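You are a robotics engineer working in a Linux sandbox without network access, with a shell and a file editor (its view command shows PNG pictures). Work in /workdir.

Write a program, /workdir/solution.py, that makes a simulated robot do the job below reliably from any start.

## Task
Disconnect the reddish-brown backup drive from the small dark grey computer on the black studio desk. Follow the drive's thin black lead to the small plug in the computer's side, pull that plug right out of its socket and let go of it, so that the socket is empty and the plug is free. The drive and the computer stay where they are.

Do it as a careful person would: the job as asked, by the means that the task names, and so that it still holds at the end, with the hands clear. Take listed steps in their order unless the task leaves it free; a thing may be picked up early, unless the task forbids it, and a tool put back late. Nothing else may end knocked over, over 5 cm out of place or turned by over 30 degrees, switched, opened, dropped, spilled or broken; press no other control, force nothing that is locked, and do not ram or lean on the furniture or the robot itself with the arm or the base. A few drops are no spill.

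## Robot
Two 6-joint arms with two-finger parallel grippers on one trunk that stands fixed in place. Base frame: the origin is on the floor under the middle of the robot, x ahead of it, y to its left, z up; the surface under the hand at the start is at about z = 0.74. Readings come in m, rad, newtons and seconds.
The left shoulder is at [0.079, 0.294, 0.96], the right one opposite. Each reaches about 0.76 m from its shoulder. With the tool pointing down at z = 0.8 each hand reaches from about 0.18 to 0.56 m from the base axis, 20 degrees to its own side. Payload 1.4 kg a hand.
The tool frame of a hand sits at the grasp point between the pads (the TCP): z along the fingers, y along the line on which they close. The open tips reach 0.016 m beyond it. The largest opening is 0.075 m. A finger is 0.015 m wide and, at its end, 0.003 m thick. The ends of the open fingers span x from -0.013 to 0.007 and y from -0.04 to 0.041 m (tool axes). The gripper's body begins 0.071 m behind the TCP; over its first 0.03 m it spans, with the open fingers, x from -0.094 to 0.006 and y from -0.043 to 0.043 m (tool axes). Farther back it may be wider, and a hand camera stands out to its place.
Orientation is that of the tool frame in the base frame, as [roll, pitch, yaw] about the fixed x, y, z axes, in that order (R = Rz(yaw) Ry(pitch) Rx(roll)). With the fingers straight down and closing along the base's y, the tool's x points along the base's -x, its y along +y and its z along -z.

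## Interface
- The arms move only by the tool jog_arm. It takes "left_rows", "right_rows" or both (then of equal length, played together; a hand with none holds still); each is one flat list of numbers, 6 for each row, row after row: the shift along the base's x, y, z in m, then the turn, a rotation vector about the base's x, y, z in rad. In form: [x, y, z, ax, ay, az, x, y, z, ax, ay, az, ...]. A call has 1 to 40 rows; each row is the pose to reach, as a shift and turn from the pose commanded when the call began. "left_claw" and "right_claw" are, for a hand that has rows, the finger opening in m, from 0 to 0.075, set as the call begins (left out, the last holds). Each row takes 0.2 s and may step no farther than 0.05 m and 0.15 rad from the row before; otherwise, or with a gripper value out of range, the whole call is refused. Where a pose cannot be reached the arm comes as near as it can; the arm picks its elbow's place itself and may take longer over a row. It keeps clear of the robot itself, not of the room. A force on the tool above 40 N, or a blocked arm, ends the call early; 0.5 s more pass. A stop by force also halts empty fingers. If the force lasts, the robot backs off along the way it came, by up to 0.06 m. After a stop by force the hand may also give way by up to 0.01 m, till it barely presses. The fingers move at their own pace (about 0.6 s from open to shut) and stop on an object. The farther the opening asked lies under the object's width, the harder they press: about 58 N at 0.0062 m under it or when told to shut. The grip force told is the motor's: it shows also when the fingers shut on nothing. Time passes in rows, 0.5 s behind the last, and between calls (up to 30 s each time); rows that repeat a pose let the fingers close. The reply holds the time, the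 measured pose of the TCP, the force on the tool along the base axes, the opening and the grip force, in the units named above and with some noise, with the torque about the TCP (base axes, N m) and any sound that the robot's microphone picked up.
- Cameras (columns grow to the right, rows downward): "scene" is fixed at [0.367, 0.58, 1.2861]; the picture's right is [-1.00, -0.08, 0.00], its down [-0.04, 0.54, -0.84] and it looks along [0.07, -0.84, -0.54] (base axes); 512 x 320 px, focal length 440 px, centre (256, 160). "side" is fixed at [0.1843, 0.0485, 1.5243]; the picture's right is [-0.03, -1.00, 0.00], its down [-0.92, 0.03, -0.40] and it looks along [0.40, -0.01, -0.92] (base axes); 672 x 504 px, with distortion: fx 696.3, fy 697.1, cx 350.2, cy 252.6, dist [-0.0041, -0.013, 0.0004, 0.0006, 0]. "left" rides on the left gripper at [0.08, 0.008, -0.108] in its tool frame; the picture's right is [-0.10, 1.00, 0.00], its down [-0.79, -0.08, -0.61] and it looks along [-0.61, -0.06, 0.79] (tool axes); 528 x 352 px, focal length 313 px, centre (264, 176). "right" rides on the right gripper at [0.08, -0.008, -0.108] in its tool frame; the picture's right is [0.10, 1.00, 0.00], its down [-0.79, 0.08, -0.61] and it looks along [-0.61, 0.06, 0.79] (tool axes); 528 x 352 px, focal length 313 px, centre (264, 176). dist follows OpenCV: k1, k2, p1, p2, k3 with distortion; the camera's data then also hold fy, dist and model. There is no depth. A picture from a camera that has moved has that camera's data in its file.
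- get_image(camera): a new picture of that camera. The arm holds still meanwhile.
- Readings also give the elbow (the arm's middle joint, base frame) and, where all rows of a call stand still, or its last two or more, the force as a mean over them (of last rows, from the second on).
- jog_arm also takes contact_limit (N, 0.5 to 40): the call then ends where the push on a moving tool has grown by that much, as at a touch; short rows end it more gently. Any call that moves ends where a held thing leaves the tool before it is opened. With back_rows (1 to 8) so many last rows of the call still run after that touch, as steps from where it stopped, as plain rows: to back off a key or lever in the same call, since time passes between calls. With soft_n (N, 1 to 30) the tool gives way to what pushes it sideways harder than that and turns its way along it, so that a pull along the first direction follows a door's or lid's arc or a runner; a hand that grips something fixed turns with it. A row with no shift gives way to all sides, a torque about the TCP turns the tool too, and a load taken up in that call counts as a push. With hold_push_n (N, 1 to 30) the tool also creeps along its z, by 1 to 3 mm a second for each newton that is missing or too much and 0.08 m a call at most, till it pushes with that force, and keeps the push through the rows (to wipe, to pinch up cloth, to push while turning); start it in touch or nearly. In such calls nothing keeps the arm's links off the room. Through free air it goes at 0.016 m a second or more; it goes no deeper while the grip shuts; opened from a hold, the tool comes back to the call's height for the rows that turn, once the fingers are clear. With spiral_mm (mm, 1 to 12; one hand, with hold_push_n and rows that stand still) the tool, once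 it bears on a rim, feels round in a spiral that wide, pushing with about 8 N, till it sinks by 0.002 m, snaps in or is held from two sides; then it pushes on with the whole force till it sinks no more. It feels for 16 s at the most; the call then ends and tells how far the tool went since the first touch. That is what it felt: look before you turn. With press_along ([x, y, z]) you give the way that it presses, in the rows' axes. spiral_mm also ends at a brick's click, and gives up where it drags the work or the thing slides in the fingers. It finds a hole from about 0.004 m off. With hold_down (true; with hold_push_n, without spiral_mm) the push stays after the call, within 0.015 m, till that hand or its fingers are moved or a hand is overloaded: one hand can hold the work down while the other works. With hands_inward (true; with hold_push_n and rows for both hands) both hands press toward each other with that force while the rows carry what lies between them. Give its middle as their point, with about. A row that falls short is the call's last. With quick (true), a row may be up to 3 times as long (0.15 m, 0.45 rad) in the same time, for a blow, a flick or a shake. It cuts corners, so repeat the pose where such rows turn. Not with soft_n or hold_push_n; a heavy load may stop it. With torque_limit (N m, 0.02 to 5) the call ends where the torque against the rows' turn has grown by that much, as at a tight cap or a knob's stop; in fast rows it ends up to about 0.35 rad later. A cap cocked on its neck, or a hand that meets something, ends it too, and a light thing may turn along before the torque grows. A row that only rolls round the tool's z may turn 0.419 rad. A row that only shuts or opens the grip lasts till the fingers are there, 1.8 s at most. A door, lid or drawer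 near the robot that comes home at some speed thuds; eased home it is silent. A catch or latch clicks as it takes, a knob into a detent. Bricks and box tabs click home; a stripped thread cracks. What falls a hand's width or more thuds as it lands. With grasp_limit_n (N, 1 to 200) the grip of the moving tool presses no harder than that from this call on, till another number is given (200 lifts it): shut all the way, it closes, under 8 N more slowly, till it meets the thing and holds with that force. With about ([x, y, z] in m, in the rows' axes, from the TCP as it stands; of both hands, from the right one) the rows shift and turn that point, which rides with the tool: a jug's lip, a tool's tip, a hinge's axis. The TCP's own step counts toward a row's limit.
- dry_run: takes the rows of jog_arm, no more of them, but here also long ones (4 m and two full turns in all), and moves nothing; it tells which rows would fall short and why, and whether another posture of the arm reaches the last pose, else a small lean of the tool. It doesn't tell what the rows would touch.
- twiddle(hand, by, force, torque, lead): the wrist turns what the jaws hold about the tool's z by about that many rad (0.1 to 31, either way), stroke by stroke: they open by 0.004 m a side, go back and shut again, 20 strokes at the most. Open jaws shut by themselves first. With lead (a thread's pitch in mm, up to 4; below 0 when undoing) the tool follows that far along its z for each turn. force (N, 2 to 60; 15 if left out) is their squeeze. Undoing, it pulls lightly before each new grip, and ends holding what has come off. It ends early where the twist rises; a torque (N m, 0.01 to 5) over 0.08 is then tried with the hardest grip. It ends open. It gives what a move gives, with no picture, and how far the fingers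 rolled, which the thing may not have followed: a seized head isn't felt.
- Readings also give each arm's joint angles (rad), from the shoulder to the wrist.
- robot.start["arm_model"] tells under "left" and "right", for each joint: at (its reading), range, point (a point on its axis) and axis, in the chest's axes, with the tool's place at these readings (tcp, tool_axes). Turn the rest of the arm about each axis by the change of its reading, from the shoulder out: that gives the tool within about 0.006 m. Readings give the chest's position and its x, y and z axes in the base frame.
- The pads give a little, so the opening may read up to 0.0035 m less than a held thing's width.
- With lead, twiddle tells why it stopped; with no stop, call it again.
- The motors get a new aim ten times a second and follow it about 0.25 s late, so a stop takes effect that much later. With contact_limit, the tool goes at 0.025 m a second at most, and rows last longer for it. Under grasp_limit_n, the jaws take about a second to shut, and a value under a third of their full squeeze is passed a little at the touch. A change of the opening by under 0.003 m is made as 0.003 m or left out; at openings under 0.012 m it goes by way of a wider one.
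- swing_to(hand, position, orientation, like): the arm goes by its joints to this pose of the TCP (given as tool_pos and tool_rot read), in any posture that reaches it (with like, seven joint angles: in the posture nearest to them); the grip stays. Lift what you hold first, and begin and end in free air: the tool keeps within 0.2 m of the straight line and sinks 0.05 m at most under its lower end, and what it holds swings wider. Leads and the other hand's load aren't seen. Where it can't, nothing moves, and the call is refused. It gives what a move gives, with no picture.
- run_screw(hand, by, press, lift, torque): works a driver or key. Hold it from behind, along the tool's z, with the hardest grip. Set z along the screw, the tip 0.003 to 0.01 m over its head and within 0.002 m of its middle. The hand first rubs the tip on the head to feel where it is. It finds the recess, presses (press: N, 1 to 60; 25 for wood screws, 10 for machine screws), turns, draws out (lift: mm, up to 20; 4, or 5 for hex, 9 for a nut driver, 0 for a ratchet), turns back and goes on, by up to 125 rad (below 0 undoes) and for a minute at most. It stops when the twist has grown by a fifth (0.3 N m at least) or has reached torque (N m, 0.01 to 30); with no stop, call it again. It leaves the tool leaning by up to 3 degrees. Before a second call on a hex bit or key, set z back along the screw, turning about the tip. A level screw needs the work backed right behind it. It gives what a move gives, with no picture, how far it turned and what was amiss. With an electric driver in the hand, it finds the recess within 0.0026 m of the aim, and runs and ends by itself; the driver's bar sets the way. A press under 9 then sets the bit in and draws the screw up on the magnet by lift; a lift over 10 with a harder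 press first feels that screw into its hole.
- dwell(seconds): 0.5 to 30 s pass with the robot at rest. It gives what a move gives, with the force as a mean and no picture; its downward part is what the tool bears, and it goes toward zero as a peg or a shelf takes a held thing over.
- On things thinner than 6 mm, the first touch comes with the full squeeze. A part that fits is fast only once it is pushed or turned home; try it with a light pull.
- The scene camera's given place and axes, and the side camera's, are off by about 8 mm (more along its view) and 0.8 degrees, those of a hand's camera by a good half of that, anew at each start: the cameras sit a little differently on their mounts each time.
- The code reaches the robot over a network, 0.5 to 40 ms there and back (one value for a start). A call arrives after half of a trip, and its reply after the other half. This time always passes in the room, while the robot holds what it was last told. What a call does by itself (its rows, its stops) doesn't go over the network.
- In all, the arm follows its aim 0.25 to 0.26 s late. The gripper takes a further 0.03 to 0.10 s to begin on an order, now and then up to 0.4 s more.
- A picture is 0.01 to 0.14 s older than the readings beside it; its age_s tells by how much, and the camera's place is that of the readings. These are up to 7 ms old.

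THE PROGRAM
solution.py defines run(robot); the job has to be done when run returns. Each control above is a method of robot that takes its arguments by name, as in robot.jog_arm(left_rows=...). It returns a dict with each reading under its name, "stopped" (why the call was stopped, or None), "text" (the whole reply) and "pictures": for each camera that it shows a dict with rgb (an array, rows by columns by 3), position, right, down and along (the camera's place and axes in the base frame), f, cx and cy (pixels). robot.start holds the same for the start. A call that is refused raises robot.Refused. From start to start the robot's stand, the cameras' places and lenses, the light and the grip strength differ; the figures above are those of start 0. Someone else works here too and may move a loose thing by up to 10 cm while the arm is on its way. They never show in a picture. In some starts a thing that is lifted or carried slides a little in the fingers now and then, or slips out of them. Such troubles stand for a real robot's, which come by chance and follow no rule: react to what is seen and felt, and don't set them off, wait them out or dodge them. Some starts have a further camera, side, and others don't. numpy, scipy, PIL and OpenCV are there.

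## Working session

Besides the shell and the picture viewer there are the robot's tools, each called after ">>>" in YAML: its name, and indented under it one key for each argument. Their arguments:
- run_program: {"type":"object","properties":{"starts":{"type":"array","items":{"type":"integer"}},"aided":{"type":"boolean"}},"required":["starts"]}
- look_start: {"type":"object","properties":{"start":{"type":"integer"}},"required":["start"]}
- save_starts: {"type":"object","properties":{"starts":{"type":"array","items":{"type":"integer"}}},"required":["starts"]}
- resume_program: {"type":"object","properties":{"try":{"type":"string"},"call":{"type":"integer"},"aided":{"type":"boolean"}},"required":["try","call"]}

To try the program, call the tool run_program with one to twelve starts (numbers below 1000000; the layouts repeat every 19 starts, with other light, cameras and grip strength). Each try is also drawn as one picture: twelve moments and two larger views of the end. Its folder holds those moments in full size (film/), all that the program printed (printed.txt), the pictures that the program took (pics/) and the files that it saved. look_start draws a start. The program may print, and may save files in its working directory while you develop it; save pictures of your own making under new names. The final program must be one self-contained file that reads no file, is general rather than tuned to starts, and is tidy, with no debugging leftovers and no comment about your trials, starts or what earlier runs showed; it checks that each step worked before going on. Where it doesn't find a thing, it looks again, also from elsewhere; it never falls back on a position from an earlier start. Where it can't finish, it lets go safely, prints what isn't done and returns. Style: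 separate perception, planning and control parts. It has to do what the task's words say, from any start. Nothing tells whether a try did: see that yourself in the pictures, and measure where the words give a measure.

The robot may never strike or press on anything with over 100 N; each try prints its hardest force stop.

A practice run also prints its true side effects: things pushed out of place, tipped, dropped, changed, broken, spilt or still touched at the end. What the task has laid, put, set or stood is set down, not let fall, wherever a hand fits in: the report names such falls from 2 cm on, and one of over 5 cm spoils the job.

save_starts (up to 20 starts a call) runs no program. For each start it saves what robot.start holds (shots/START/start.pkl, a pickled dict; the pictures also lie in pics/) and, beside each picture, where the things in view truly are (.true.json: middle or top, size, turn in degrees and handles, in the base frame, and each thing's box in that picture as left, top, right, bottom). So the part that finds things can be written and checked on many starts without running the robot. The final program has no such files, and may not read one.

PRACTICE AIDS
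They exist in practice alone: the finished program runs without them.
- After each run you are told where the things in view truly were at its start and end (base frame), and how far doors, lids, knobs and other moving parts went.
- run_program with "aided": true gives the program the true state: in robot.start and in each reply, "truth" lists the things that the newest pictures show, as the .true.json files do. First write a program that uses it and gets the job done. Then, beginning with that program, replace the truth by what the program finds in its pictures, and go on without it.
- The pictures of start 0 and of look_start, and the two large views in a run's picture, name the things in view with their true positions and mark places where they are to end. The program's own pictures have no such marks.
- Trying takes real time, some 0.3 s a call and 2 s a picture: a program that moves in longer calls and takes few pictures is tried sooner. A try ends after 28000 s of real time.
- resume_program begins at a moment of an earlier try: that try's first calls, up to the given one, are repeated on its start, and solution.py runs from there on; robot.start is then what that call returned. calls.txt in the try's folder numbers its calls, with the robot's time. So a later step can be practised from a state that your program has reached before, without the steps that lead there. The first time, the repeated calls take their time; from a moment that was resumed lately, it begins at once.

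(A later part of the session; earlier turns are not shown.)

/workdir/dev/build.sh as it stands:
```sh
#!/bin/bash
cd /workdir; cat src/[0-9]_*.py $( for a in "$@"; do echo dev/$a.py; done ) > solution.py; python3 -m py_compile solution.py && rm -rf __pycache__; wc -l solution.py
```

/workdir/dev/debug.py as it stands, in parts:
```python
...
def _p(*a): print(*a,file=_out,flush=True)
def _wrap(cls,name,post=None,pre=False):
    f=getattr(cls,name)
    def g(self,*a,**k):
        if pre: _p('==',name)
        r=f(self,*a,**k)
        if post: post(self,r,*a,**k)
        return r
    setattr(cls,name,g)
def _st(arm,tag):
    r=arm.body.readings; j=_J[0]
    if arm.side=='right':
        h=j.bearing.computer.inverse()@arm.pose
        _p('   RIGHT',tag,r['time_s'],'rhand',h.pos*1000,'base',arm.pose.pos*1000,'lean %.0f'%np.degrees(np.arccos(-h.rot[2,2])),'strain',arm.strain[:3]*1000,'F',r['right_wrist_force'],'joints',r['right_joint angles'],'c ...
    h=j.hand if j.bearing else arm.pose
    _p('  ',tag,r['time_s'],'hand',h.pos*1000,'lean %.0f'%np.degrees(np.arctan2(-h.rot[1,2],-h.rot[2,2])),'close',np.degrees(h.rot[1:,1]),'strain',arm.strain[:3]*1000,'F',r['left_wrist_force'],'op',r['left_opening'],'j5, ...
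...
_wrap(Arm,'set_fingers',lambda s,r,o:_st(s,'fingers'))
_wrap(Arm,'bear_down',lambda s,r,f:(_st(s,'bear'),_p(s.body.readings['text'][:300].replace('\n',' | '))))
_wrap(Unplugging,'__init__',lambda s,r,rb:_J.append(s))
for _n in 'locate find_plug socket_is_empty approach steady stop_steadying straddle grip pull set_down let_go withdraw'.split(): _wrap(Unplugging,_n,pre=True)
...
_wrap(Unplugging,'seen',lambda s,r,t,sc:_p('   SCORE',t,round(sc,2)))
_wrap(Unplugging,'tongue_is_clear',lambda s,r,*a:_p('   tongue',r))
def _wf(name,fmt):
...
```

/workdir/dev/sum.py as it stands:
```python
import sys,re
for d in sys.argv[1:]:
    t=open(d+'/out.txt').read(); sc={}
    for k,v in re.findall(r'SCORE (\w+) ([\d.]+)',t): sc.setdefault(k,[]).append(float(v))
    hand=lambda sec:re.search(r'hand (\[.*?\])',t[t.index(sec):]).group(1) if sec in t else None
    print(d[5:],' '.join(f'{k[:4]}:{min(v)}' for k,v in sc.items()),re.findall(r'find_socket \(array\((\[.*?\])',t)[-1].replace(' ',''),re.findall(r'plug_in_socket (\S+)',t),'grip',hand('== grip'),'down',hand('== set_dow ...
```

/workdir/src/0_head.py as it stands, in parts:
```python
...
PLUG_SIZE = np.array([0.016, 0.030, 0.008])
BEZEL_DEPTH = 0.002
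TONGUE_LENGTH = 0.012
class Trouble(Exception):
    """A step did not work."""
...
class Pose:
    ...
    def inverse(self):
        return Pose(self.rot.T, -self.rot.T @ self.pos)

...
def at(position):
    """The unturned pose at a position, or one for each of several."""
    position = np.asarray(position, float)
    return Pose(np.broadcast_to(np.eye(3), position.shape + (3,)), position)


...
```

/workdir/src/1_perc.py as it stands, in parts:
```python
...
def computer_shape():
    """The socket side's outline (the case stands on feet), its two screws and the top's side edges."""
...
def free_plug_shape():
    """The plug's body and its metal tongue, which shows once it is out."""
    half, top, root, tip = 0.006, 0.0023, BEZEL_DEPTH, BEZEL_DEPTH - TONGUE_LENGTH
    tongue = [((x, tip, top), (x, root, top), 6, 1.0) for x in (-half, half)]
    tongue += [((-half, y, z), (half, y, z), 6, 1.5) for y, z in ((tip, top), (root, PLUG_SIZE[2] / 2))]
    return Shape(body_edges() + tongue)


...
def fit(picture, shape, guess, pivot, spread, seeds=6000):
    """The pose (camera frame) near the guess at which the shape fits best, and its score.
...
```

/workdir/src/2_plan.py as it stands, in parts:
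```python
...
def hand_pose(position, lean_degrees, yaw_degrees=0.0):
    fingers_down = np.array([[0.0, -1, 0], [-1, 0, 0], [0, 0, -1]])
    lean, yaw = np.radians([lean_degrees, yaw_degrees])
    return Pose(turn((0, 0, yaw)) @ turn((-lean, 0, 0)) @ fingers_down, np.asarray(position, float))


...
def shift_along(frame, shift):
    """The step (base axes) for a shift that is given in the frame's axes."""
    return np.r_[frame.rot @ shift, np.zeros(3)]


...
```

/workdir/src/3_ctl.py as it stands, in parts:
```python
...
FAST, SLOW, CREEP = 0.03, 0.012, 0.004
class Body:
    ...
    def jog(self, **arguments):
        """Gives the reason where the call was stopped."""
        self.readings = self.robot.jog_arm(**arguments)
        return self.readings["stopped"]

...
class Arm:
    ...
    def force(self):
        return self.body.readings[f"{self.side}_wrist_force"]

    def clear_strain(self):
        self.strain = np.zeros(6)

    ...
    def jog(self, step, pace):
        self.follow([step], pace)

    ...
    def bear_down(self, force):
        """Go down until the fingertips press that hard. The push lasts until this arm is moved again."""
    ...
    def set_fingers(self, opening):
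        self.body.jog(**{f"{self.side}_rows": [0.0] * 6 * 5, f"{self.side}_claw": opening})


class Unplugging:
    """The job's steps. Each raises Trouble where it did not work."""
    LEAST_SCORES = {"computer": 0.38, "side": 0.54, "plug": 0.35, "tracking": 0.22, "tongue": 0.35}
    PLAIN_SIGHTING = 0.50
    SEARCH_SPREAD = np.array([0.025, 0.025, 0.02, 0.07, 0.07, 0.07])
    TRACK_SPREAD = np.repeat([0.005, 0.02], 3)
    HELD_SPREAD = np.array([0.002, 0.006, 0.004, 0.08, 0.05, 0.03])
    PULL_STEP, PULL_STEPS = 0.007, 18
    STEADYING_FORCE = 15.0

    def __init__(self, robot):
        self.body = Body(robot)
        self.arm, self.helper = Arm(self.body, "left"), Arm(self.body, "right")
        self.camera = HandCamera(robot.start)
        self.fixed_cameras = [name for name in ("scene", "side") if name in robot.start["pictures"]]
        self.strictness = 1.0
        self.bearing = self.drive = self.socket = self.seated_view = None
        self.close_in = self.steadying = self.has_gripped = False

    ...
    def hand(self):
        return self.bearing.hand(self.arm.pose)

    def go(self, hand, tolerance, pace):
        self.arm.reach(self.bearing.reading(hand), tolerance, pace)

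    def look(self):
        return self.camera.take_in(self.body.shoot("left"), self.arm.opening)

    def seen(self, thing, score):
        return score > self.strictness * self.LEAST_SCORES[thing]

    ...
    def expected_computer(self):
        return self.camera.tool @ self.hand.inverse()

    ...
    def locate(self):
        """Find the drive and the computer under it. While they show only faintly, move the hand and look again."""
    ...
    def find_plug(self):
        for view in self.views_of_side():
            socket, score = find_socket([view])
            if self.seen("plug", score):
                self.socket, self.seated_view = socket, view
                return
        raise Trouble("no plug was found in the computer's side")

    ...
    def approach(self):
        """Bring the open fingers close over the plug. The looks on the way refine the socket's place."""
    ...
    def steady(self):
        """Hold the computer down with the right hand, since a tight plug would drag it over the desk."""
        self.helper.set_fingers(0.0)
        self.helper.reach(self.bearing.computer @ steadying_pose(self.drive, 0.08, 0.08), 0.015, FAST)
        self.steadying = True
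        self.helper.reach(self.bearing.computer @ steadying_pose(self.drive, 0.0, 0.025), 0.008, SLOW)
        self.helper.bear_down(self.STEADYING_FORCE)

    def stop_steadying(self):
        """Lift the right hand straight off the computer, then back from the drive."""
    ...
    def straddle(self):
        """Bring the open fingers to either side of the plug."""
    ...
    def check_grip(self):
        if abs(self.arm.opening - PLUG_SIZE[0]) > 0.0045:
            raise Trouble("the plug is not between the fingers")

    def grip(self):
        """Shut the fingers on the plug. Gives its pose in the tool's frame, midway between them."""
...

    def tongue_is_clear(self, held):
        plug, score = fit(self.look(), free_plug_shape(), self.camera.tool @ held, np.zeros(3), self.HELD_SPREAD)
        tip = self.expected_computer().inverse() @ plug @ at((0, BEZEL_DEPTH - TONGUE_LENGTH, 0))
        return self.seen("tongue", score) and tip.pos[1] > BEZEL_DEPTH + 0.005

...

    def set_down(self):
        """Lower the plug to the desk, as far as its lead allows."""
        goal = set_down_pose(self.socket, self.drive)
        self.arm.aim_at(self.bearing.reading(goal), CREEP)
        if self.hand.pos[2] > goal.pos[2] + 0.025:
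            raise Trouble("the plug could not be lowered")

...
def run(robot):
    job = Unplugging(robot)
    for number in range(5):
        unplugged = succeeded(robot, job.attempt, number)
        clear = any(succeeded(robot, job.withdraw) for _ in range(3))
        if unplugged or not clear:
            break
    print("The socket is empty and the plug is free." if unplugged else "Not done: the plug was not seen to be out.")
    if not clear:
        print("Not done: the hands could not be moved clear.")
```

```bash
cd /workdir && python3 - <<'E'
def sub(path, old, new):
    t=open(path).read()
    assert t.count(old)==1, (path, old, t.count(old))
    open(path,'w').write(t.replace(old,new))
def between(path,a,b,new):
    t=open(path).read(); i=t.index(a); k=t.index(b,i)
    open(path,'w').write(t[:i]+new+t[k:])
c='src/3_ctl.py'
between(c,'    def tongue_is_clear','    def set_down','''    def tongue_is_clear(self, picture, held):
        plug, score = fit(picture, free_plug_shape(), self.camera.tool @ held, np.zeros(3), self.HELD_SPREAD)
        tip = self.expected_computer().inverse() @ plug @ at((0, BEZEL_DEPTH - TONGUE_LENGTH, 0))
        return self.seen("tongue", score) and tip.pos[1] > BEZEL_DEPTH + 0.005

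    def computer_came_along(self, picture, seated):
        """Whether the computer is as near to the hand camera as when the plug was gripped."""
        computer, score = fit(picture, computer_shape(), seated, self.socket, self.TRACK_SPREAD)
        gap = (computer.inverse() @ seated @ at(self.socket)).pos[1]
        return self.seen("tracking", score) and gap < TONGUE_LENGTH / 2

    def pull(self, held):
        """Pull straight back, a little harder each time, until the plug is right out."""
        seated, gripped_at = self.expected_computer(), self.hand.pos[1]
        for _ in range(self.PULL_STEPS):
            self.arm.jog(shift_along(self.bearing.computer, (0, self.PULL_STEP, 0)), CREEP)
            self.check_grip()
            travel = self.hand.pos[1] - gripped_at
            if travel < 1.5 * TONGUE_LENGTH:
                continue
            picture = self.look()
            if self.tongue_is_clear(picture, held):
                return
            if self.computer_came_along(picture, seated):
                self.drags += 1
                raise Trouble("the computer comes along with the plug")
            if travel > PLUG_SIZE[1] + TONGUE_LENGTH:
                return
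        raise Trouble("the plug does not come out under a firm pull")

''')
sub(c,'''        self.strictness = 1.0
''','''        self.strictness, self.drags = 1.0, 0
''')
sub(c,'self.helper.bear_down(self.STEADYING_FORCE)','self.helper.bear_down(self.STEADYING_FORCES[self.drags])')
sub(c,'STEADYING_FORCE = 15.0','STEADYING_FORCES = (15.0, 22.0)')
sub(c,'if unplugged or not clear:','if unplugged or not clear or job.drags == len(job.STEADYING_FORCES):')
sub('dev/debug.py',"_wrap(Unplugging,'tongue_is_clear'","_wrap(Unplugging,'computer_came_along',lambda s,r,*a:_p('   came_along',r))\n_wrap(Unplugging,'tongue_is_clear'")
sub('dev/debug.py',"(_st(s,'bear'),_p(s.body.readings['text'][:300].replace('\\n',' | ')))","_st(s,'bear')")
E
cat > dev/press.py <<'E'
# ---- dev only: sliding limit with the right hand on top, then without ----
def run(robot):
    j=Unplugging(robot); j.locate(); j.find_plug(); j.approach(); j.steady(); j.straddle(); j.grip()
    for tag in ('held','free'):
        _p('####',tag); y0=j.hand.pos[1]; j.arm.clear_strain()
        try:
            for k in range(15):
                j.arm.jog(shift_along(j.bearing.computer,(0,-0.007,0)),CREEP)
                if y0-j.hand.pos[1]>0.024: break
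            j.arm.jog(-j.arm.strain,SLOW)
        except Trouble as t: _p('T',t)
        if j.steadying: j.stop_steadying()
E
dev/build.sh debug press
```

```text
899 solution.py
```

>>> run_program:
  starts: [308]
  aided: true

```text
start 308: the program ran to its end; ended at 74 s after 57 calls; force stops 0; side effects: disk plug is still touched; disk lead is still touched; picture: runs/024_start308/film.png
truly, at the start (base frame, m): backup drive plug middle [0.535, -0.018, 0.79], turned 81.0 degrees; trackpad middle [0.368, -0.275, 0.744], turned -93.0 degrees; lock key middle [0.4, -0.045, 0.753], slid to -0.0 (shut 0.0, open 0.003); backup start button middle [0.576, -0.22, 0.889], slid to -0.0 (shut 0.0, open 0.003); typing key comma middle [0.346, 0.106, 0.753], slid to -0.0 (shut 0.0, open 0.002); typing key m middle [0.346, 0.128, 0.753], slid to -0.0 (shut 0.0, open 0.002); space bar middle [0.325, 0.16, 0.753], slid to -0.0 (shut 0.0, open 0.003); typing key full stop middle [0.346, 0.085, 0.753], slid to -0.0 (shut 0.0, open 0.002); typing key n middle [0.346, 0.149, 0.753], slid to -0.0 (shut 0.0, open 0.002); typing key k middle [0.366, 0.112, 0.753], slid to -0.0 (shut 0.0, open 0.002); typing key j middle [0.366, 0.134, 0.753], slid to -0.0 (shut 0.0, open 0.002); typing key l middle [0.366, 0.091, 0.753], slid to -0.0 (shut 0.0, open 0.002); typing key solidus middle [0.346, 0.063, 0.753], slid to -0.0 (shut 0.0, open 0.002); typing key b middle [0.346, 0.171, 0.753], slid to -0.0 (shut 0.0, open 0.002); typing key h middle [0.366, 0.155, 0.753], slid to -0.0 (shut 0.0, open 0.002); typing key semicolon middle [0.366, 0.069, 0.753], slid to -0.0 (shut 0.0, open 0.002)
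truly, at the end (base frame, m): backup drive plug middle [0.544, 0.019, 0.806], turned 137.0 degrees; backup drive lead middle [0.584, 0.01, 0.828]; typing key equals sign middle [0.406, 0.038, 0.753], slid to -0.0 (shut 0.0, open 0.002); typing key hyphen-minus middle [0.406, 0.06, 0.753], slid to -0.0 (shut 0.0, open 0.002); backup start button middle [0.574, -0.215, 0.889], slid to -0.0 (shut 0.0, open 0.003); typing key zero middle [0.406, 0.081, 0.753], slid to -0.0 (shut 0.0, open 0.002); typing key right square bracket middle [0.386, 0.032, 0.753], slid to -0.0 (shut 0.0, open 0.002); typing key nine middle [0.406, 0.103, 0.753], slid to -0.0 (shut 0.0, open 0.002); lock key middle [0.4, -0.045, 0.753], slid to -0.0 (shut 0.0, open 0.003); typing key left square bracket middle [0.386, 0.054, 0.753], slid to -0.0 (shut 0.0, open 0.002); computer middle [0.568, -0.145, 0.797], turned -91.0 degrees; typing key p middle [0.386, 0.075, 0.753], slid to -0.0 (shut 0.0, open 0.002); typing key eight middle [0.406, 0.124, 0.753], slid to -0.0 (shut 0.0, open 0.002); typing key o middle [0.386, 0.097, 0.753], slid to -0.0 (shut 0.0, open 0.002); backup drive middle [0.608, -0.165, 0.912], turned -90.0 degrees; typing key semicolon middle [0.366, 0.069, 0.753], slid to -0.0 (shut 0.0, open 0.002)
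truly, parts that move: lock key slides from 0 (shut) to 3 (open) mm: -0 at the start, -0 to -0 on the way, -0 at the end; backup start button slides from 0 (shut) to 3 (open) mm: -0 at the start, -0 to -0 on the way, -0 at the end; typing key comma slides from 0 (shut) to 2 (open) mm: -0 at the start, -0 to -0 on the way, -0 at the end; typing key m slides from 0 (shut) to 2 (open) mm: -0 at the start, -0 to -0 on the way, -0 at the end; space bar slides from 0 (shut) to 3 (open) mm: -0 at the start, -0 to -0 on the way, -0 at the end; typing key full stop slides from 0 (shut) to 2 (open) mm: -0 at the start, -0 to -0 on the way, -0 at the end; typing key n slides from 0 (shut) to 2 (open) mm: -0 at the start, -0 to -0 on the way, -0 at the end; typing key k slides from 0 (shut) to 2 (open) mm: -0 at the start, -0 to -0 on the way, -0 at the end
```

```bash
cd /workdir && sed -n '/== steady/,$p' runs/024_start308/out.txt | grep -v '^     fit\|SCORE' | sed 's/ comp .*//; s/ joints .*//; s/close \[[^]]*\] //; s/j5,7 [^ ]* [^ ]*//' | cut -c1-200
```

```text
== steady
   RIGHT fingers 18.6 rhand [-215.3 -137.   199.6] base [ 350.6 -180.5  931.3] lean 1 strain [0. 0. 0.] F [-0.8, 0.9, 0.7]
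   RIGHT jog [ 74.3 -12.6  12.4] 22.2 rhand [-141.3 -148.9  208.9] base [ 424.6 -192.5  940.6] lean 15 strain [ 0.3 -0.6  3.1] F [3.7, 2.1, 0.8]
   RIGHT jog [ 80.3  -0.8 -51.9] 24.6 rhand [ -64.5 -151.1  162.9] base [ 501.4 -194.8  894.6] lean 15 strain [ 3.5  1.5 -5.9] F [-5.0, -0.5, -1.3]
   RIGHT jog [  0.   0. -12.] 25.5 rhand [ -61.  -150.4  155.2] base [ 504.9 -194.2  886.9] lean 16 strain [-3.5 -0.6 -4.3] F [-0.3, -0.7, 3.1]
   RIGHT jog [  0.   0. -12.] 26.4 rhand [ -61.1 -150.3  143.5] base [ 504.8 -194.1  875.2] lean 16 strain [-3.4 -0.7 -4.6] F [0.6, 0.2, 1.1]
   RIGHT jog [  0.   0. -12.] 27.4 rhand [ -59.7 -150.1  139.9] base [ 506.2 -193.9  871.6] lean 16 strain [ -4.8  -0.9 -13. ] F [2.7, 1.5, 7.0]
   RIGHT jog [  0.   0. -12.] 28.3 rhand [ -59.8 -150.2  139.3] base [ 506.1 -194.   871. ] lean 16 strain [ -4.7  -0.8 -24.4] F [2.1, 0.6, 11.7]
   RIGHT jog [  0.   0. -12.] 29.2 rhand [ -59.9 -150.3  138.4] base [ 506.  -194.1  870.1] lean 17 strain [ -4.6  -0.7 -35.5] F [-0.5, 0.9, 16.3]
   RIGHT bear 29.2 rhand [ -59.9 -150.3  138.4] base [ 506.  -194.1  870.1] lean 17 strain [ -4.6  -0.7 -35.5] F [-0.5, 0.9, 16.3]
== straddle
   jog [ -0.7 -12.7 -28. ] 30.6 hand [-32.4  21.7  60.3] lean 35 strain [-2.6  1.3 -2.3] F [-10.1, 4.9, 3.6] op 0.0358  R [ 506.  -194.1  870.1] [-0.3, 0.3, 16.4]
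   jog [-2.6  1.3 -2.3] 31.5 hand [-32.9  22.7  59.6] lean 35 strain [-4.7  1.6 -3.8] F [-4.1, 2.5, 1.4] op 0.0358  R [ 506.  -194.1  870.1] [-0.9, 0.8, 16.1]
   jog [-2.1  0.3 -1.6] 32.5 hand [-33.4  22.6  57.2] lean 35 strain [-6.3  2.  -3. ] F [2.7, -0.6, 1.1] op 0.0358  R [ 506.  -194.1  870.1] [-1.1, 0.5, 14.5]
   SIGHT axes [ 0.   0.  -0.1] toolerr 4.1 32.5 hand [-33.5  22.3  56.9] lean 35 strain [-6.3  2.  -3. ] F [2.7, -0.6, 1.1] op 0.0358  R [ 506.  -194.1  870.1] [-1.1, 0.5, 14.5]
== grip
   fingers 34.9 hand [-34.2  22.3  55.3] lean 36 strain [-6.3  2.  -3. ] F [2.2, -0.5, 1.4] op 0.015  R [ 506.  -194.1  870.1] [-0.5, 0.3, 15.8]
#### held
   jog [-0. -7.  0.] 36.0 hand [-34.4  21.6  55.4] lean 35 strain [ 0.2 -6.3 -0.1] F [-7.9, 3.7, 2.1] op 0.015  R [ 506.1 -194.   870.1] [-0.9, 0.6, 15.6]
   jog [-0. -7.  0.] 37.1 hand [-34.6  21.   55.4] lean 35 strain [  0.4 -12.7  -0.1] F [-7.6, 7.2, 3.0] op 0.015  R [ 506.1 -194.   870. ] [-1.0, -0.1, 15.4]
   jog [-0. -7.  0.] 38.2 hand [-34.7  20.4  55.6] lean 34 strain [  0.5 -19.1  -0.3] F [-9.2, 9.7, 2.5] op 0.015  R [ 506.1 -194.   870. ] [-1.4, 1.6, 15.5]
   jog [-0. -7.  0.] 39.4 hand [-34.8  19.9  55.6] lean 34 strain [  0.5 -25.6  -0.3] F [-9.2, 11.9, 5.3] op 0.015  R [ 506.2 -194.1  869.9] [-1.2, 1.1, 15.3]
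   jog [-0. -7.  0.] 40.5 hand [-35.   19.4  55.8] lean 33 strain [  0.7 -32.1  -0.5] F [-9.4, 12.8, 5.8] op 0.015  R [ 506.2 -194.1  869.9] [-1.5, 0.7, 15.8]
   jog [-0. -7.  0.] 41.5 hand [-35.1  19.1  55.8] lean 33 strain [  0.8 -38.8  -0.5] F [-7.0, 13.6, 6.4] op 0.015  R [ 506.2 -194.1  869.9] [-2.0, -0.1, 15.5]
   jog [-0. -7.  0.] 42.6 hand [-35.3  18.9  55.4] lean 32 strain [  1.  -45.6  -0.1] F [-10.2, 14.9, 7.5] op 0.015  R [ 506.3 -194.2  869.9] [-1.9, 0.3, 16.5]
   jog [-0. -7.  0.] 43.5 hand [-35.4  18.7  55.4] lean 32 strain [  1.1 -52.4  -0.1] F [-12.4, 16.3, 6.6] op 0.015  R [ 506.3 -194.2  869.9] [-1.4, 0.2, 14.6]
   jog [-0. -7.  0.] 44.7 hand [-35.3  18.2  55.5] lean 31 strain [  1.  -58.9  -0.2] F [-11.0, 18.1, 7.8] op 0.015  R [ 506.3 -194.2  869.8] [-1.1, 0.9, 14.0]
   jog [-0. -7.  0.] 45.6 hand [-35.3  18.   55.5] lean 31 strain [  1.  -65.7  -0.2] F [-11.9, 18.6, 8.9] op 0.015  R [ 506.3 -194.2  869.8] [-0.5, 0.5, 14.7]
   jog [-0. -7.  0.] 46.7 hand [-35.5  17.8  55.3] lean 30 strain [  1.2 -72.5   0. ] F [-12.1, 18.9, 9.4] op 0.015  R [ 506.3 -194.2  869.8] [-1.6, 0.1, 14.9]
   jog [-0. -7.  0.] 47.9 hand [-35.6  17.4  55.3] lean 29 strain [  1.2 -79.1   0. ] F [-11.1, 21.3, 10.2] op 0.0154  R [ 506.4 -194.3  869.8] [-2.2, 0.8, 15.5]
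   jog [-0. -7.  0.] 48.6 hand [-35.6  17.4  55.3] lean 29 strain [  1.2 -86.1   0. ] F [-11.5, 20.4, 10.2] op 0.0154  R [ 506.4 -194.3  869.8] [-1.4, 0.1, 14.1]
   jog [-0. -7.  0.] 49.7 hand [-35.5  16.5  55.3] lean 28 strain [  1.1 -92.2   0. ] F [-10.1, 22.1, 10.6] op 0.0154  R [ 506.4 -194.3  869.8] [-2.5, -0.3, 16.4]
   jog [-0. -7.  0.] 50.7 hand [-35.4  16.2  55.4] lean 28 strain [  1.  -98.9  -0.1] F [-6.9, 20.9, 10.2] op 0.0154  R [ 506.4 -194.3  869.8] [-1.5, 0.4, 15.1]
   jog [-1.  98.9  0.1] 53.2 hand [-33.3  27.   54.6] lean 28 strain [ -2.1 -10.8   0.8] F [-6.9, -3.9, 1.0] op 0.0157  R [ 506.2 -193.8  870. ] [-2.8, 0.0, 15.3]
== stop_steadying
   RIGHT jog [-80.    0.1 115.5] 56.7 rhand [-138.  -148.8  212.8] base [ 428.  -192.1  944.8] lean 16 strain [-6.4 -2.3  5.2] F [4.2, 1.0, 0.7]
#### free
   jog [-0. -7.  0.] 57.9 hand [-33.8  26.3  55.5] lean 28 strain [ 0.1 -6.3 -0.5] F [-2.4, -3.8, 0.5] op 0.0157 
   jog [-0. -7.  0.] 58.8 hand [-33.6  26.   55.5] lean 28 strain [ -0.1 -13.   -0.5] F [-3.0, -2.7, 0.1] op 0.0157 
   jog [-0. -7.  0.] 59.9 hand [-33.2  25.2  55.5] lean 28 strain [ -0.5 -19.2  -0.5] F [-2.0, -2.3, 0.3] op 0.0157 
   jog [-0. -7.  0.] 60.7 hand [-33.2  25.1  55.5] lean 28 strain [ -0.6 -26.1  -0.5] F [-1.1, -1.7, 1.2] op 0.0157 
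   jog [-0. -7.  0.] 61.8 hand [-34.6  22.4  55.6] lean 28 strain [  0.8 -30.4  -0.6] F [0.2, -0.1, 1.5] op 0.0157 
   jog [-0. -7.  0.] 62.5 hand [-34.6  22.2  55.6] lean 28 strain [  0.8 -37.2  -0.6] F [-0.1, 0.9, 0.9] op 0.0157 
   jog [-0. -7.  0.] 63.7 hand [-34.5  21.5  56.1] lean 28 strain [  0.7 -43.5  -1.1] F [-0.5, 1.7, 2.1] op 0.0157 
   jog [-0. -7.  0.] 64.4 hand [-34.6  21.5  56.1] lean 28 strain [  0.8 -50.5  -1.1] F [-0.3, 1.4, 1.2] op 0.0157 
   jog [-0. -7.  0.] 65.5 hand [-34.7  20.8  56. ] lean 28 strain [  0.9 -56.8  -1. ] F [0.4, 3.6, 2.1] op 0.0157 
   jog [-0. -7.  0.] 66.3 hand [-34.7  20.8  55.9] lean 28 strain [  0.9 -63.8  -0.9] F [0.2, 4.0, 3.7] op 0.0157 
   jog [-0. -7.  0.] 67.7 hand [-35.   20.1  56. ] lean 28 strain [  1.2 -70.1  -1. ] F [0.5, 5.5, 3.2] op 0.0154 
   jog [-0. -7.  0.] 68.4 hand [-35.   20.1  56. ] lean 28 strain [  1.1 -77.1  -1. ] F [0.5, 4.6, 3.1] op 0.0154 
   jog [-0. -7.  0.] 69.5 hand [-35.2  19.6  56.1] lean 28 strain [  1.3 -83.6  -1.1] F [0.7, 6.9, 2.8] op 0.0154 
   jog [-0. -7.  0.] 70.5 hand [-35.1  19.4  56.3] lean 27 strain [  1.2 -90.4  -1.3] F [-0.1, 7.1, 4.1] op 0.0154 
   jog [-0. -7.  0.] 71.6 hand [-35.4  18.7  56.1] lean 27 strain [  1.5 -96.7  -1.1] F [1.0, 8.7, 4.2] op 0.0154 
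   jog [-1.5 96.7  1.1] 74.1 hand [-25.5  64.1  69.5] lean 31 strain [-10.  -45.4 -13.4] F [4.5, -2.7, 2.9] op 0.015 
```

```bash
cd /workdir && cat > dev/press.py <<'E'
# ---- dev only: sliding limit with the right hand on top, then without ----
def run(robot):
    j=Unplugging(robot); j.locate(); j.find_plug(); j.approach(); j.steady()
    j.go(hand_pose((-0.03,0.06,0.12),55),0.008,SLOW); j.arm.set_fingers(0.0)
    for tag in ('held','free'):
        j.go(hand_pose((-0.03,0.045,0.098),72),0.006,SLOW)
        _p('####',tag); j.arm.clear_strain(); y0=None
        try:
            for k in range(16):
                j.arm.jog(shift_along(j.bearing.computer,(0,-0.008,0)),CREEP)
                if y0 is None and j.arm.force[1]>7: y0=j.hand.pos[1]
                if y0 is not None and y0-j.hand.pos[1]>0.012: break
            j.arm.jog(-j.arm.strain+shift_along(j.bearing.computer,(0,0.02,0)),SLOW)
        except Trouble as t: _p('T',t)
        if j.steadying: j.stop_steadying()
E
dev/build.sh debug press
```

```text
902 solution.py
```

>>> run_program:
  starts: [308]
  aided: true

```text
start 308: the program ran to its end; ended at 79 s after 60 calls; force stops 0; side effects: none; picture: runs/025_start308/film.png
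truly, at the start (base frame, m): backup drive plug middle [0.535, -0.018, 0.79], turned 81.0 degrees; trackpad middle [0.368, -0.275, 0.744], turned -93.0 degrees; lock key middle [0.4, -0.045, 0.753], slid to -0.0 (shut 0.0, open 0.003); backup start button middle [0.576, -0.22, 0.889], slid to -0.0 (shut 0.0, open 0.003); typing key comma middle [0.346, 0.106, 0.753], slid to -0.0 (shut 0.0, open 0.002); typing key m middle [0.346, 0.128, 0.753], slid to -0.0 (shut 0.0, open 0.002); space bar middle [0.325, 0.16, 0.753], slid to -0.0 (shut 0.0, open 0.003); typing key full stop middle [0.346, 0.085, 0.753], slid to -0.0 (shut 0.0, open 0.002); typing key n middle [0.346, 0.149, 0.753], slid to -0.0 (shut 0.0, open 0.002); typing key k middle [0.366, 0.112, 0.753], slid to -0.0 (shut 0.0, open 0.002); typing key j middle [0.366, 0.134, 0.753], slid to -0.0 (shut 0.0, open 0.002); typing key l middle [0.366, 0.091, 0.753], slid to -0.0 (shut 0.0, open 0.002); typing key solidus middle [0.346, 0.063, 0.753], slid to -0.0 (shut 0.0, open 0.002); typing key b middle [0.346, 0.171, 0.753], slid to -0.0 (shut 0.0, open 0.002); typing key h middle [0.366, 0.155, 0.753], slid to -0.0 (shut 0.0, open 0.002); typing key semicolon middle [0.366, 0.069, 0.753], slid to -0.0 (shut 0.0, open 0.002)
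truly, at the end (base frame, m): backup drive plug middle [0.535, -0.018, 0.79], turned 80.0 degrees; backup drive lead middle [0.591, -0.008, 0.82]; backup start button middle [0.577, -0.22, 0.889], slid to -0.0 (shut 0.0, open 0.003); computer middle [0.57, -0.15, 0.797], turned -90.0 degrees; typing key equals sign middle [0.406, 0.038, 0.753], slid to -0.0 (shut 0.0, open 0.002); typing key hyphen-minus middle [0.406, 0.06, 0.753], slid to -0.0 (shut 0.0, open 0.002); typing key zero middle [0.406, 0.081, 0.753], slid to -0.0 (shut 0.0, open 0.002); backup drive middle [0.61, -0.17, 0.912], turned -90.0 degrees; lock key middle [0.4, -0.045, 0.753], slid to -0.0 (shut 0.0, open 0.003); typing key nine middle [0.406, 0.103, 0.753], slid to -0.0 (shut 0.0, open 0.002); typing key right square bracket middle [0.386, 0.032, 0.753], slid to -0.0 (shut 0.0, open 0.002); typing key left square bracket middle [0.386, 0.054, 0.753], slid to -0.0 (shut 0.0, open 0.002); typing key p middle [0.386, 0.075, 0.753], slid to -0.0 (shut 0.0, open 0.002); typing key eight middle [0.406, 0.124, 0.753], slid to -0.0 (shut 0.0, open 0.002); typing key o middle [0.386, 0.097, 0.753], slid to -0.0 (shut 0.0, open 0.002); typing key i middle [0.386, 0.118, 0.753], slid to -0.0 (shut 0.0, open 0.002)
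truly, parts that move: lock key slides from 0 (shut) to 3 (open) mm: -0 at the start, -0 to -0 on the way, -0 at the end; backup start button slides from 0 (shut) to 3 (open) mm: -0 at the start, -0 to -0 on the way, -0 at the end; typing key comma slides from 0 (shut) to 2 (open) mm: -0 at the start, -0 to -0 on the way, -0 at the end; typing key m slides from 0 (shut) to 2 (open) mm: -0 at the start, -0 to -0 on the way, -0 at the end; space bar slides from 0 (shut) to 3 (open) mm: -0 at the start, -0 to -0 on the way, -0 at the end; typing key full stop slides from 0 (shut) to 2 (open) mm: -0 at the start, -0 to -0 on the way, -0 at the end; typing key n slides from 0 (shut) to 2 (open) mm: -0 at the start, -0 to -0 on the way, -0 at the end; typing key k slides from 0 (shut) to 2 (open) mm: -0 at the start, -0 to -0 on the way, -0 at the end
```

```bash
cd /workdir && sed -n '/####/,$p' runs/025_start308/out.txt | grep -v '^     fit\|SCORE' | sed 's/ comp .*//; s/ joints .*//; s/close \[[^]]*\] //; s/op [^ ]* j5,7 [^ ]* [^ ]*//; s/   jog \[[^]]*\]//; s/strain \[[^]]*\]//' | cut -c1-150
```

```text
#### held
 37.9 hand [-27.9  38.7  99.3] lean 70  F [-4.0, 0.4, 2.0]  R [ 505.8 -193.5  870.2] [-0.9, 0.3, 15.0]
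 39.0 hand [-28.6  32.  100.8] lean 70  F [-5.4, 1.6, 3.0]  R [ 505.8 -193.6  870.2] [-0.8, -0.7, 15.0]
 40.1 hand [-28.9  25.5 101.3] lean 70  F [-6.1, 2.1, 2.7]  R [ 505.8 -193.6  870.2] [-1.8, 0.2, 15.1]
 40.9 hand [-28.8  25.4 101.3] lean 70  F [-4.7, 1.4, 2.3]  R [ 505.8 -193.5  870.2] [-1.9, 1.4, 14.7]
 42.0 hand [-28.1  19.3 100.7] lean 70  F [-5.9, 1.2, 1.9]  R [ 505.8 -193.5  870.2] [-1.9, 0.8, 15.7]
 42.9 hand [-27.1  14.9 101. ] lean 70  F [-5.5, 2.3, 1.6]  R [ 505.8 -193.6  870.2] [-1.2, -0.5, 14.6]
 44.1 hand [-25.   14.1  97.9] lean 70  F [-7.1, 4.2, 2.0]  R [ 505.8 -193.6  870.2] [-1.8, 0.4, 15.0]
 45.0 hand [-23.7  13.9  97.5] lean 70  F [-6.3, 4.0, 2.3]  R [ 505.8 -193.6  870.2] [-1.7, 0.5, 15.2]
 46.1 hand [-18.5  13.   95.9] lean 69  F [-7.3, 7.1, 2.7]  R [ 505.8 -193.7  870.2] [-1.7, 0.7, 15.3]
 47.1 hand [-16.8  12.9  95.1] lean 69  F [-7.0, 7.5, 1.8]  R [ 505.8 -193.7  870.2] [-1.4, 0.0, 15.0]
 48.2 hand [-13.1  12.1  94.8] lean 69  F [-2.2, 8.6, 1.2]  R [ 505.8 -193.7  870.2] [-1.3, 0.2, 15.1]
 49.1 hand [-11.3  11.7  93.9] lean 68  F [-8.3, 11.0, 2.2]  R [ 505.8 -193.7  870.2] [-2.4, 0.1, 14.9]
 50.3 hand [-6.8 11.1 92.2] lean 68  F [-6.1, 12.3, 2.4]  R [ 505.8 -193.7  870.1] [-1.7, 0.2, 15.2]
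 51.2 hand [-3.9 10.8 91.7] lean 67  F [-8.3, 13.2, 1.3]  R [ 505.8 -193.8  870.1] [-1.6, 0.6, 15.1]
 52.3 hand [ 0.5  9.9 90. ] lean 67  F [-3.9, 15.0, 1.8]  R [ 505.8 -193.8  870.1] [-2.3, 0.4, 14.8]
 53.5 hand [ 3.8  9.2 88.6] lean 66  F [-9.3, 16.3, 2.8]  R [ 505.8 -193.8  870.1] [-2.2, 0.5, 14.8]
 55.6 hand [-3.3 40.8 86.3] lean 65  F [-5.6, 0.9, 1.7]  R [ 505.8 -193.5  870.2] [-3.3, -0.1, 14.7]
== stop_steadying
   RIGHT jog [-80.    0.1 115.4] 59.1 rhand [-139.2 -148.3  213.7] base [ 426.3 -192.1  945.2] lean 16  F [3.4, -0.4, 0.9]
 60.5 hand [-28.   44.3  92.6] lean 70  F [6.9, -0.1, -2.6] 
#### free
 61.6 hand [-29.1  38.9  92.2] lean 70  F [5.2, -0.4, -2.0] 
 62.8 hand [-30.2  31.9  93.6] lean 70  F [1.6, 0.7, -0.8] 
 63.9 hand [-30.2  25.9  97.9] lean 70  F [-3.6, 0.0, 0.8] 
 64.6 hand [-30.2  25.9  98. ] lean 70  F [-3.7, 0.9, 0.8] 
 65.8 hand [-28.6  18.7 103.1] lean 70  F [-7.7, 1.8, 2.7] 
 66.7 hand [-28.   14.8 102.5] lean 70  F [0.9, 1.0, 0.5] 
 67.8 hand [-26.1  14.6 100.5] lean 69  F [-6.2, 3.8, 2.4] 
 68.8 hand [-23.4  13.9 100.6] lean 69  F [-3.7, 3.8, 1.5] 
 69.9 hand [-19.   13.1  97.9] lean 69  F [-5.6, 6.2, 1.8] 
 70.9 hand [-16.7  12.9  97.9] lean 69  F [-5.1, 7.4, 2.4] 
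 72.0 hand [-13.9  12.3  95.8] lean 68  F [-1.4, 7.5, 0.8] 
 72.9 hand [-11.5  11.8  95.4] lean 68  F [-6.5, 10.4, 1.4] 
 74.1 hand [-7.8 11.3 94.9] lean 67  F [-7.4, 11.2, 1.8] 
 75.2 hand [-3.2 10.8 92.9] lean 67  F [-10.5, 13.5, 2.5] 
 75.9 hand [-3.2 10.8 93. ] lean 67  F [-7.3, 13.0, 1.8] 
 77.1 hand [ 1.1  9.6 90.3] lean 66  F [-6.6, 14.6, 2.2] 
 79.4 hand [-2.  57.5 97. ] lean 65  F [-0.4, -0.4, -0.6] 
```

```bash
cd /workdir && cat >> dev/debug.py <<'E'

_run0=run
def run(robot):
    _run0(robot)
    for c in ('scene','side'):
        if c in robot.start['pictures']: robot.get_image(camera=c)
E
dev/build.sh debug; cat > dev/sum2.py <<'E'
import sys,re
for d in sys.argv[1:]:
    t=open(d+'/out.txt').read()
    b=re.findall(r'RIGHT bear \S+ rhand \[(.*?)\] base \[(.*?)\] lean (\d+) strain \[(.*?)\] F (\[.*?\]).*comp \[(.*?)\] drive \[(.*?)\]',t)
    s=t[t.rindex('== pull'):].split('==')[1] if '== pull' in t else ''
    rows=re.findall(r'hand \[(.*?)\].*?F \[(.*?)\]',s)
    R=re.findall(r' R \[(.*?)\]',t[t.rindex('RIGHT bear'):]) if b else []
    f=lambda v:','.join('%.0f'%float(x) for x in v.split())
    print(d[5:],'|'.join('spot %s base %s F %s drive %s'%(f(x[0]),f(x[1]),x[4].replace(' ',''),f(x[6])) for x in b),'end',f(R[-1]) if R else '','pull',max(-float(F.split(',')[1]) for h,F in rows) if rows else '',rows and '%.0f'%float(rows[-1][0].split()[1]))
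E
```

```text
893 solution.py
```

>>> run_program:
  starts: [308,107,304]

```text
start 308: the program ran to its end; ended at 68 s after 45 calls; force stops 0; side effects: none; picture: runs/026_start308/film.png
truly, at the start (base frame, m): backup drive plug middle [0.535, -0.018, 0.79], turned 81.0 degrees; trackpad middle [0.368, -0.275, 0.744], turned -93.0 degrees; lock key middle [0.4, -0.045, 0.753], slid to -0.0 (shut 0.0, open 0.003); backup start button middle [0.576, -0.22, 0.889], slid to -0.0 (shut 0.0, open 0.003); typing key comma middle [0.346, 0.106, 0.753], slid to -0.0 (shut 0.0, open 0.002); typing key m middle [0.346, 0.128, 0.753], slid to -0.0 (shut 0.0, open 0.002); space bar middle [0.325, 0.16, 0.753], slid to -0.0 (shut 0.0, open 0.003); typing key full stop middle [0.346, 0.085, 0.753], slid to -0.0 (shut 0.0, open 0.002); typing key n middle [0.346, 0.149, 0.753], slid to -0.0 (shut 0.0, open 0.002); typing key k middle [0.366, 0.112, 0.753], slid to -0.0 (shut 0.0, open 0.002); typing key j middle [0.366, 0.134, 0.753], slid to -0.0 (shut 0.0, open 0.002); typing key l middle [0.366, 0.091, 0.753], slid to -0.0 (shut 0.0, open 0.002); typing key solidus middle [0.346, 0.063, 0.753], slid to -0.0 (shut 0.0, open 0.002); typing key b middle [0.346, 0.171, 0.753], slid to -0.0 (shut 0.0, open 0.002); typing key h middle [0.366, 0.155, 0.753], slid to -0.0 (shut 0.0, open 0.002); typing key semicolon middle [0.366, 0.069, 0.753], slid to -0.0 (shut 0.0, open 0.002)
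truly, at the end (base frame, m): backup drive plug middle [0.576, -0.004, 0.748], turned 159.0 degrees; space bar middle [0.325, 0.16, 0.753], slid to -0.0 (shut 0.0, open 0.003); typing key c middle [0.346, 0.214, 0.753], slid to -0.0 (shut 0.0, open 0.002); typing key v middle [0.346, 0.192, 0.753], slid to -0.0 (shut 0.0, open 0.002); typing key b middle [0.346, 0.171, 0.753], slid to -0.0 (shut 0.0, open 0.002); typing key z middle [0.346, 0.257, 0.753], slid to -0.0 (shut 0.0, open 0.002); typing key d middle [0.366, 0.22, 0.753], slid to -0.0 (shut 0.0, open 0.002); typing key f middle [0.366, 0.198, 0.753], slid to -0.0 (shut 0.0, open 0.002); typing key n middle [0.346, 0.149, 0.753], slid to -0.0 (shut 0.0, open 0.002); typing key g middle [0.366, 0.177, 0.753], slid to -0.0 (shut 0.0, open 0.002); typing key h middle [0.366, 0.155, 0.753], slid to -0.0 (shut 0.0, open 0.002); typing key m middle [0.346, 0.128, 0.753], slid to -0.0 (shut 0.0, open 0.002); typing key r middle [0.386, 0.204, 0.753], slid to -0.0 (shut 0.0, open 0.002); typing key e middle [0.386, 0.226, 0.753], slid to -0.0 (shut 0.0, open 0.002); typing key t middle [0.386, 0.183, 0.753], slid to -0.0 (shut 0.0, open 0.002); typing key j middle [0.366, 0.134, 0.753], slid to -0.0 (shut 0.0, open 0.002)
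truly, parts that move: lock key slides from 0 (shut) to 3 (open) mm: -0 at the start, -0 to -0 on the way, -0 at the end; backup start button slides from 0 (shut) to 3 (open) mm: -0 at the start, -0 to -0 on the way, -0 at the end; typing key comma slides from 0 (shut) to 2 (open) mm: -0 at the start, -0 to -0 on the way, -0 at the end; typing key m slides from 0 (shut) to 2 (open) mm: -0 at the start, -0 to -0 on the way, -0 at the end; space bar slides from 0 (shut) to 3 (open) mm: -0 at the start, -0 to -0 on the way, -0 at the end; typing key full stop slides from 0 (shut) to 2 (open) mm: -0 at the start, -0 to -0 on the way, -0 at the end; typing key n slides from 0 (shut) to 2 (open) mm: -0 at the start, -0 to -0 on the way, -0 at the end; typing key k slides from 0 (shut) to 2 (open) mm: -0 at the start, -0 to -0 on the way, -0 at the end
The socket is empty and the plug is free.

start 107: the program ran to its end; ended at 75 s after 52 calls; force stops 0; side effects: none; picture: runs/026_start107/film.png
truly, at the start (base frame, m): backup drive plug middle [0.535, -0.018, 0.79], turned 81.0 degrees; space bar middle [0.325, 0.16, 0.753], slid to -0.0 (shut 0.0, open 0.003); typing key m middle [0.346, 0.128, 0.753], slid to -0.0 (shut 0.0, open 0.002); typing key n middle [0.346, 0.149, 0.753], slid to -0.0 (shut 0.0, open 0.002); typing key comma middle [0.346, 0.106, 0.753], slid to -0.0 (shut 0.0, open 0.002); typing key b middle [0.346, 0.171, 0.753], slid to -0.0 (shut 0.0, open 0.002); typing key j middle [0.366, 0.134, 0.753], slid to -0.0 (shut 0.0, open 0.002); typing key full stop middle [0.346, 0.085, 0.753], slid to -0.0 (shut 0.0, open 0.002); typing key k middle [0.366, 0.112, 0.753], slid to -0.0 (shut 0.0, open 0.002); trackpad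 middle [0.368, -0.275, 0.744], turned -93.0 degrees; typing key h middle [0.366, 0.155, 0.753], slid to -0.0 (shut 0.0, open 0.002); typing key l middle [0.366, 0.091, 0.753], slid to -0.0 (shut 0.0, open 0.002); typing key v middle [0.346, 0.192, 0.753], slid to -0.0 (shut 0.0, open 0.002); backup start button middle [0.576, -0.22, 0.889], slid to -0.0 (shut 0.0, open 0.003); typing key g middle [0.366, 0.177, 0.753], slid to -0.0 (shut 0.0, open 0.002); typing key solidus middle [0.346, 0.063, 0.753], slid to -0.0 (shut 0.0, open 0.002)
truly, at the end (base frame, m): backup drive plug middle [0.577, -0.006, 0.748], turned 159.0 degrees; space bar middle [0.325, 0.16, 0.753], slid to -0.0 (shut 0.0, open 0.003); typing key c middle [0.346, 0.214, 0.753], slid to -0.0 (shut 0.0, open 0.002); typing key v middle [0.346, 0.192, 0.753], slid to -0.0 (shut 0.0, open 0.002); typing key x middle [0.346, 0.235, 0.753], slid to -0.0 (shut 0.0, open 0.002); typing key b middle [0.346, 0.171, 0.753], slid to -0.0 (shut 0.0, open 0.002); typing key z middle [0.346, 0.257, 0.753], slid to -0.0 (shut 0.0, open 0.002); typing key f middle [0.366, 0.198, 0.753], slid to -0.0 (shut 0.0, open 0.002); typing key d middle [0.366, 0.22, 0.753], slid to -0.0 (shut 0.0, open 0.002); typing key n middle [0.346, 0.149, 0.753], slid to -0.0 (shut 0.0, open 0.002); typing key g middle [0.366, 0.177, 0.753], slid to -0.0 (shut 0.0, open 0.002); typing key s middle [0.366, 0.241, 0.753], slid to -0.0 (shut 0.0, open 0.002); typing key h middle [0.366, 0.155, 0.753], slid to -0.0 (shut 0.0, open 0.002); typing key a middle [0.366, 0.263, 0.753], slid to -0.0 (shut 0.0, open 0.002); typing key m middle [0.346, 0.128, 0.753], slid to -0.0 (shut 0.0, open 0.002); typing key r middle [0.386, 0.204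, 0.753], slid to -0.0 (shut 0.0, open 0.002)
truly, parts that move: space bar slides from 0 (shut) to 3 (open) mm: -0 at the start, -0 to -0 on the way, -0 at the end; typing key m slides from 0 (shut) to 2 (open) mm: -0 at the start, -0 to -0 on the way, -0 at the end; typing key n slides from 0 (shut) to 2 (open) mm: -0 at the start, -0 to -0 on the way, -0 at the end; typing key comma slides from 0 (shut) to 2 (open) mm: -0 at the start, -0 to -0 on the way, -0 at the end; typing key b slides from 0 (shut) to 2 (open) mm: -0 at the start, -0 to -0 on the way, -0 at the end; typing key j slides from 0 (shut) to 2 (open) mm: -0 at the start, -0 to -0 on the way, -0 at the end; typing key full stop slides from 0 (shut) to 2 (open) mm: -0 at the start, -0 to -0 on the way, -0 at the end; typing key k slides from 0 (shut) to 2 (open) mm: -0 at the start, -0 to -0 on the way, -0 at the end
The socket is empty and the plug is free.

start 304: the program ran to its end; ended at 66 s after 43 calls; force stops 0; side effects: none; picture: runs/026_start304/film.png
truly, at the start (base frame, m): backup drive plug middle [0.535, 0.032, 0.79], turned 81.0 degrees; lock key middle [0.4, 0.005, 0.753], slid to -0.0 (shut 0.0, open 0.003); typing key full stop middle [0.346, 0.135, 0.753], slid to -0.0 (shut 0.0, open 0.002); typing key comma middle [0.346, 0.156, 0.753], slid to -0.0 (shut 0.0, open 0.002); typing key solidus middle [0.346, 0.113, 0.753], slid to -0.0 (shut 0.0, open 0.002); typing key m middle [0.346, 0.178, 0.753], slid to -0.0 (shut 0.0, open 0.002); typing key l middle [0.366, 0.141, 0.753], slid to -0.0 (shut 0.0, open 0.002); typing key k middle [0.366, 0.162, 0.753], slid to -0.0 (shut 0.0, open 0.002); typing key semicolon middle [0.366, 0.119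, 0.753], slid to -0.0 (shut 0.0, open 0.002); space bar middle [0.325, 0.21, 0.753], slid to -0.0 (shut 0.0, open 0.003); enter key middle [0.357, 0.05, 0.753], slid to -0.0 (shut 0.0, open 0.003); typing key n middle [0.346, 0.199, 0.753], slid to -0.0 (shut 0.0, open 0.002); typing key j middle [0.366, 0.184, 0.753], slid to -0.0 (shut 0.0, open 0.002); typing key o middle [0.386, 0.147, 0.753], slid to -0.0 (shut 0.0, open 0.002); typing key p middle [0.386, 0.125, 0.753], slid to -0.0 (shut 0.0, open 0.002); typing key i middle [0.386, 0.168, 0.753], slid to -0.0 (shut 0.0, open 0.002)
truly, at the end (base frame, m): backup drive plug middle [0.573, 0.049, 0.747], turned 146.0 degrees; space bar middle [0.325, 0.21, 0.753], slid to -0.0 (shut 0.0, open 0.003); typing key b middle [0.346, 0.221, 0.753], slid to -0.0 (shut 0.0, open 0.002); typing key n middle [0.346, 0.199, 0.753], slid to -0.0 (shut 0.0, open 0.002); typing key v middle [0.346, 0.242, 0.753], slid to -0.0 (shut 0.0, open 0.002); typing key m middle [0.346, 0.178, 0.753], slid to -0.0 (shut 0.0, open 0.002); typing key c middle [0.346, 0.264, 0.753], slid to -0.0 (shut 0.0, open 0.002); typing key comma middle [0.346, 0.156, 0.753], slid to -0.0 (shut 0.0, open 0.002); typing key h middle [0.366, 0.205, 0.753], slid to -0.0 (shut 0.0, open 0.002); typing key g middle [0.366, 0.227, 0.753], slid to -0.0 (shut 0.0, open 0.002); typing key j middle [0.366, 0.184, 0.753], slid to -0.0 (shut 0.0, open 0.002); typing key f middle [0.366, 0.248, 0.753], slid to -0.0 (shut 0.0, open 0.002); typing key x middle [0.346, 0.285, 0.753], slid to -0.0 (shut 0.0, open 0.002); typing key k middle [0.366, 0.162, 0.753], slid to -0.0 (shut 0.0, open 0.002); typing key full stop middle [0.346, 0.135, 0.753], slid to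 -0.0 (shut 0.0, open 0.002); trackpad middle [0.368, -0.225, 0.744], turned -93.0 degrees
truly, parts that move: lock key slides from 0 (shut) to 3 (open) mm: -0 at the start, -0 to -0 on the way, -0 at the end; typing key full stop slides from 0 (shut) to 2 (open) mm: -0 at the start, -0 to -0 on the way, -0 at the end; typing key comma slides from 0 (shut) to 2 (open) mm: -0 at the start, -0 to -0 on the way, -0 at the end; typing key solidus slides from 0 (shut) to 2 (open) mm: -0 at the start, -0 to -0 on the way, -0 at the end; typing key m slides from 0 (shut) to 2 (open) mm: -0 at the start, -0 to -0 on the way, -0 at the end; typing key l slides from 0 (shut) to 2 (open) mm: -0 at the start, -0 to -0 on the way, -0 at the end; typing key k slides from 0 (shut) to 2 (open) mm: -0 at the start, -0 to -0 on the way, -0 at the end; typing key semicolon slides from 0 (shut) to 2 (open) mm: -0 at the start, -0 to -0 on the way, -0 at the end
The socket is empty and the plug is free.
```

```bash
cd /workdir && python3 dev/sum2.py runs/026_*; python3 dev/sum.py runs/026_*
```

```text
026_start107 spot -62,-149,132 base 511,-183,870 F [-2.2,-0.2,18.1] drive 39,-129 end 511,-183,870 pull 16.7 62
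026_start304 spot -59,-149,130 base 508,-140,866 F [-0.9,-0.2,16.9] drive 45,-123 end 508,-140,866 pull 9.7 46
026_start308 spot -58,-151,137 base 508,-194,869 F [-2.0,-0.4,19.2] drive 42,-133 end 508,-194,869 pull 21.2 67
026_start107 comp:0.55 side:0.7 plug:0.57 trac:0.43 tong:0.58 [-36.,0.,50.] ['0.05', '0.54'] grip [-35.5  22.6  58.5] down [ 8.  44.2 32.3] j5max 1.386
026_start304 comp:0.69 side:0.65 plug:0.5 trac:0.38 tong:0.54 [-35.,0.,49.] ['0.04', '0.5'] grip [-35.1  22.1  56.7] down [ 8.1 43.8 33.5] j5max 1.356
026_start308 comp:0.84 side:0.67 plug:0.5 trac:0.34 tong:0.56 [-36.,0.,50.] ['0.03', '0.45'] grip [-35.7  22.4  59.5] down [ 4.8 45.1 32.4] j5max 1.351
```

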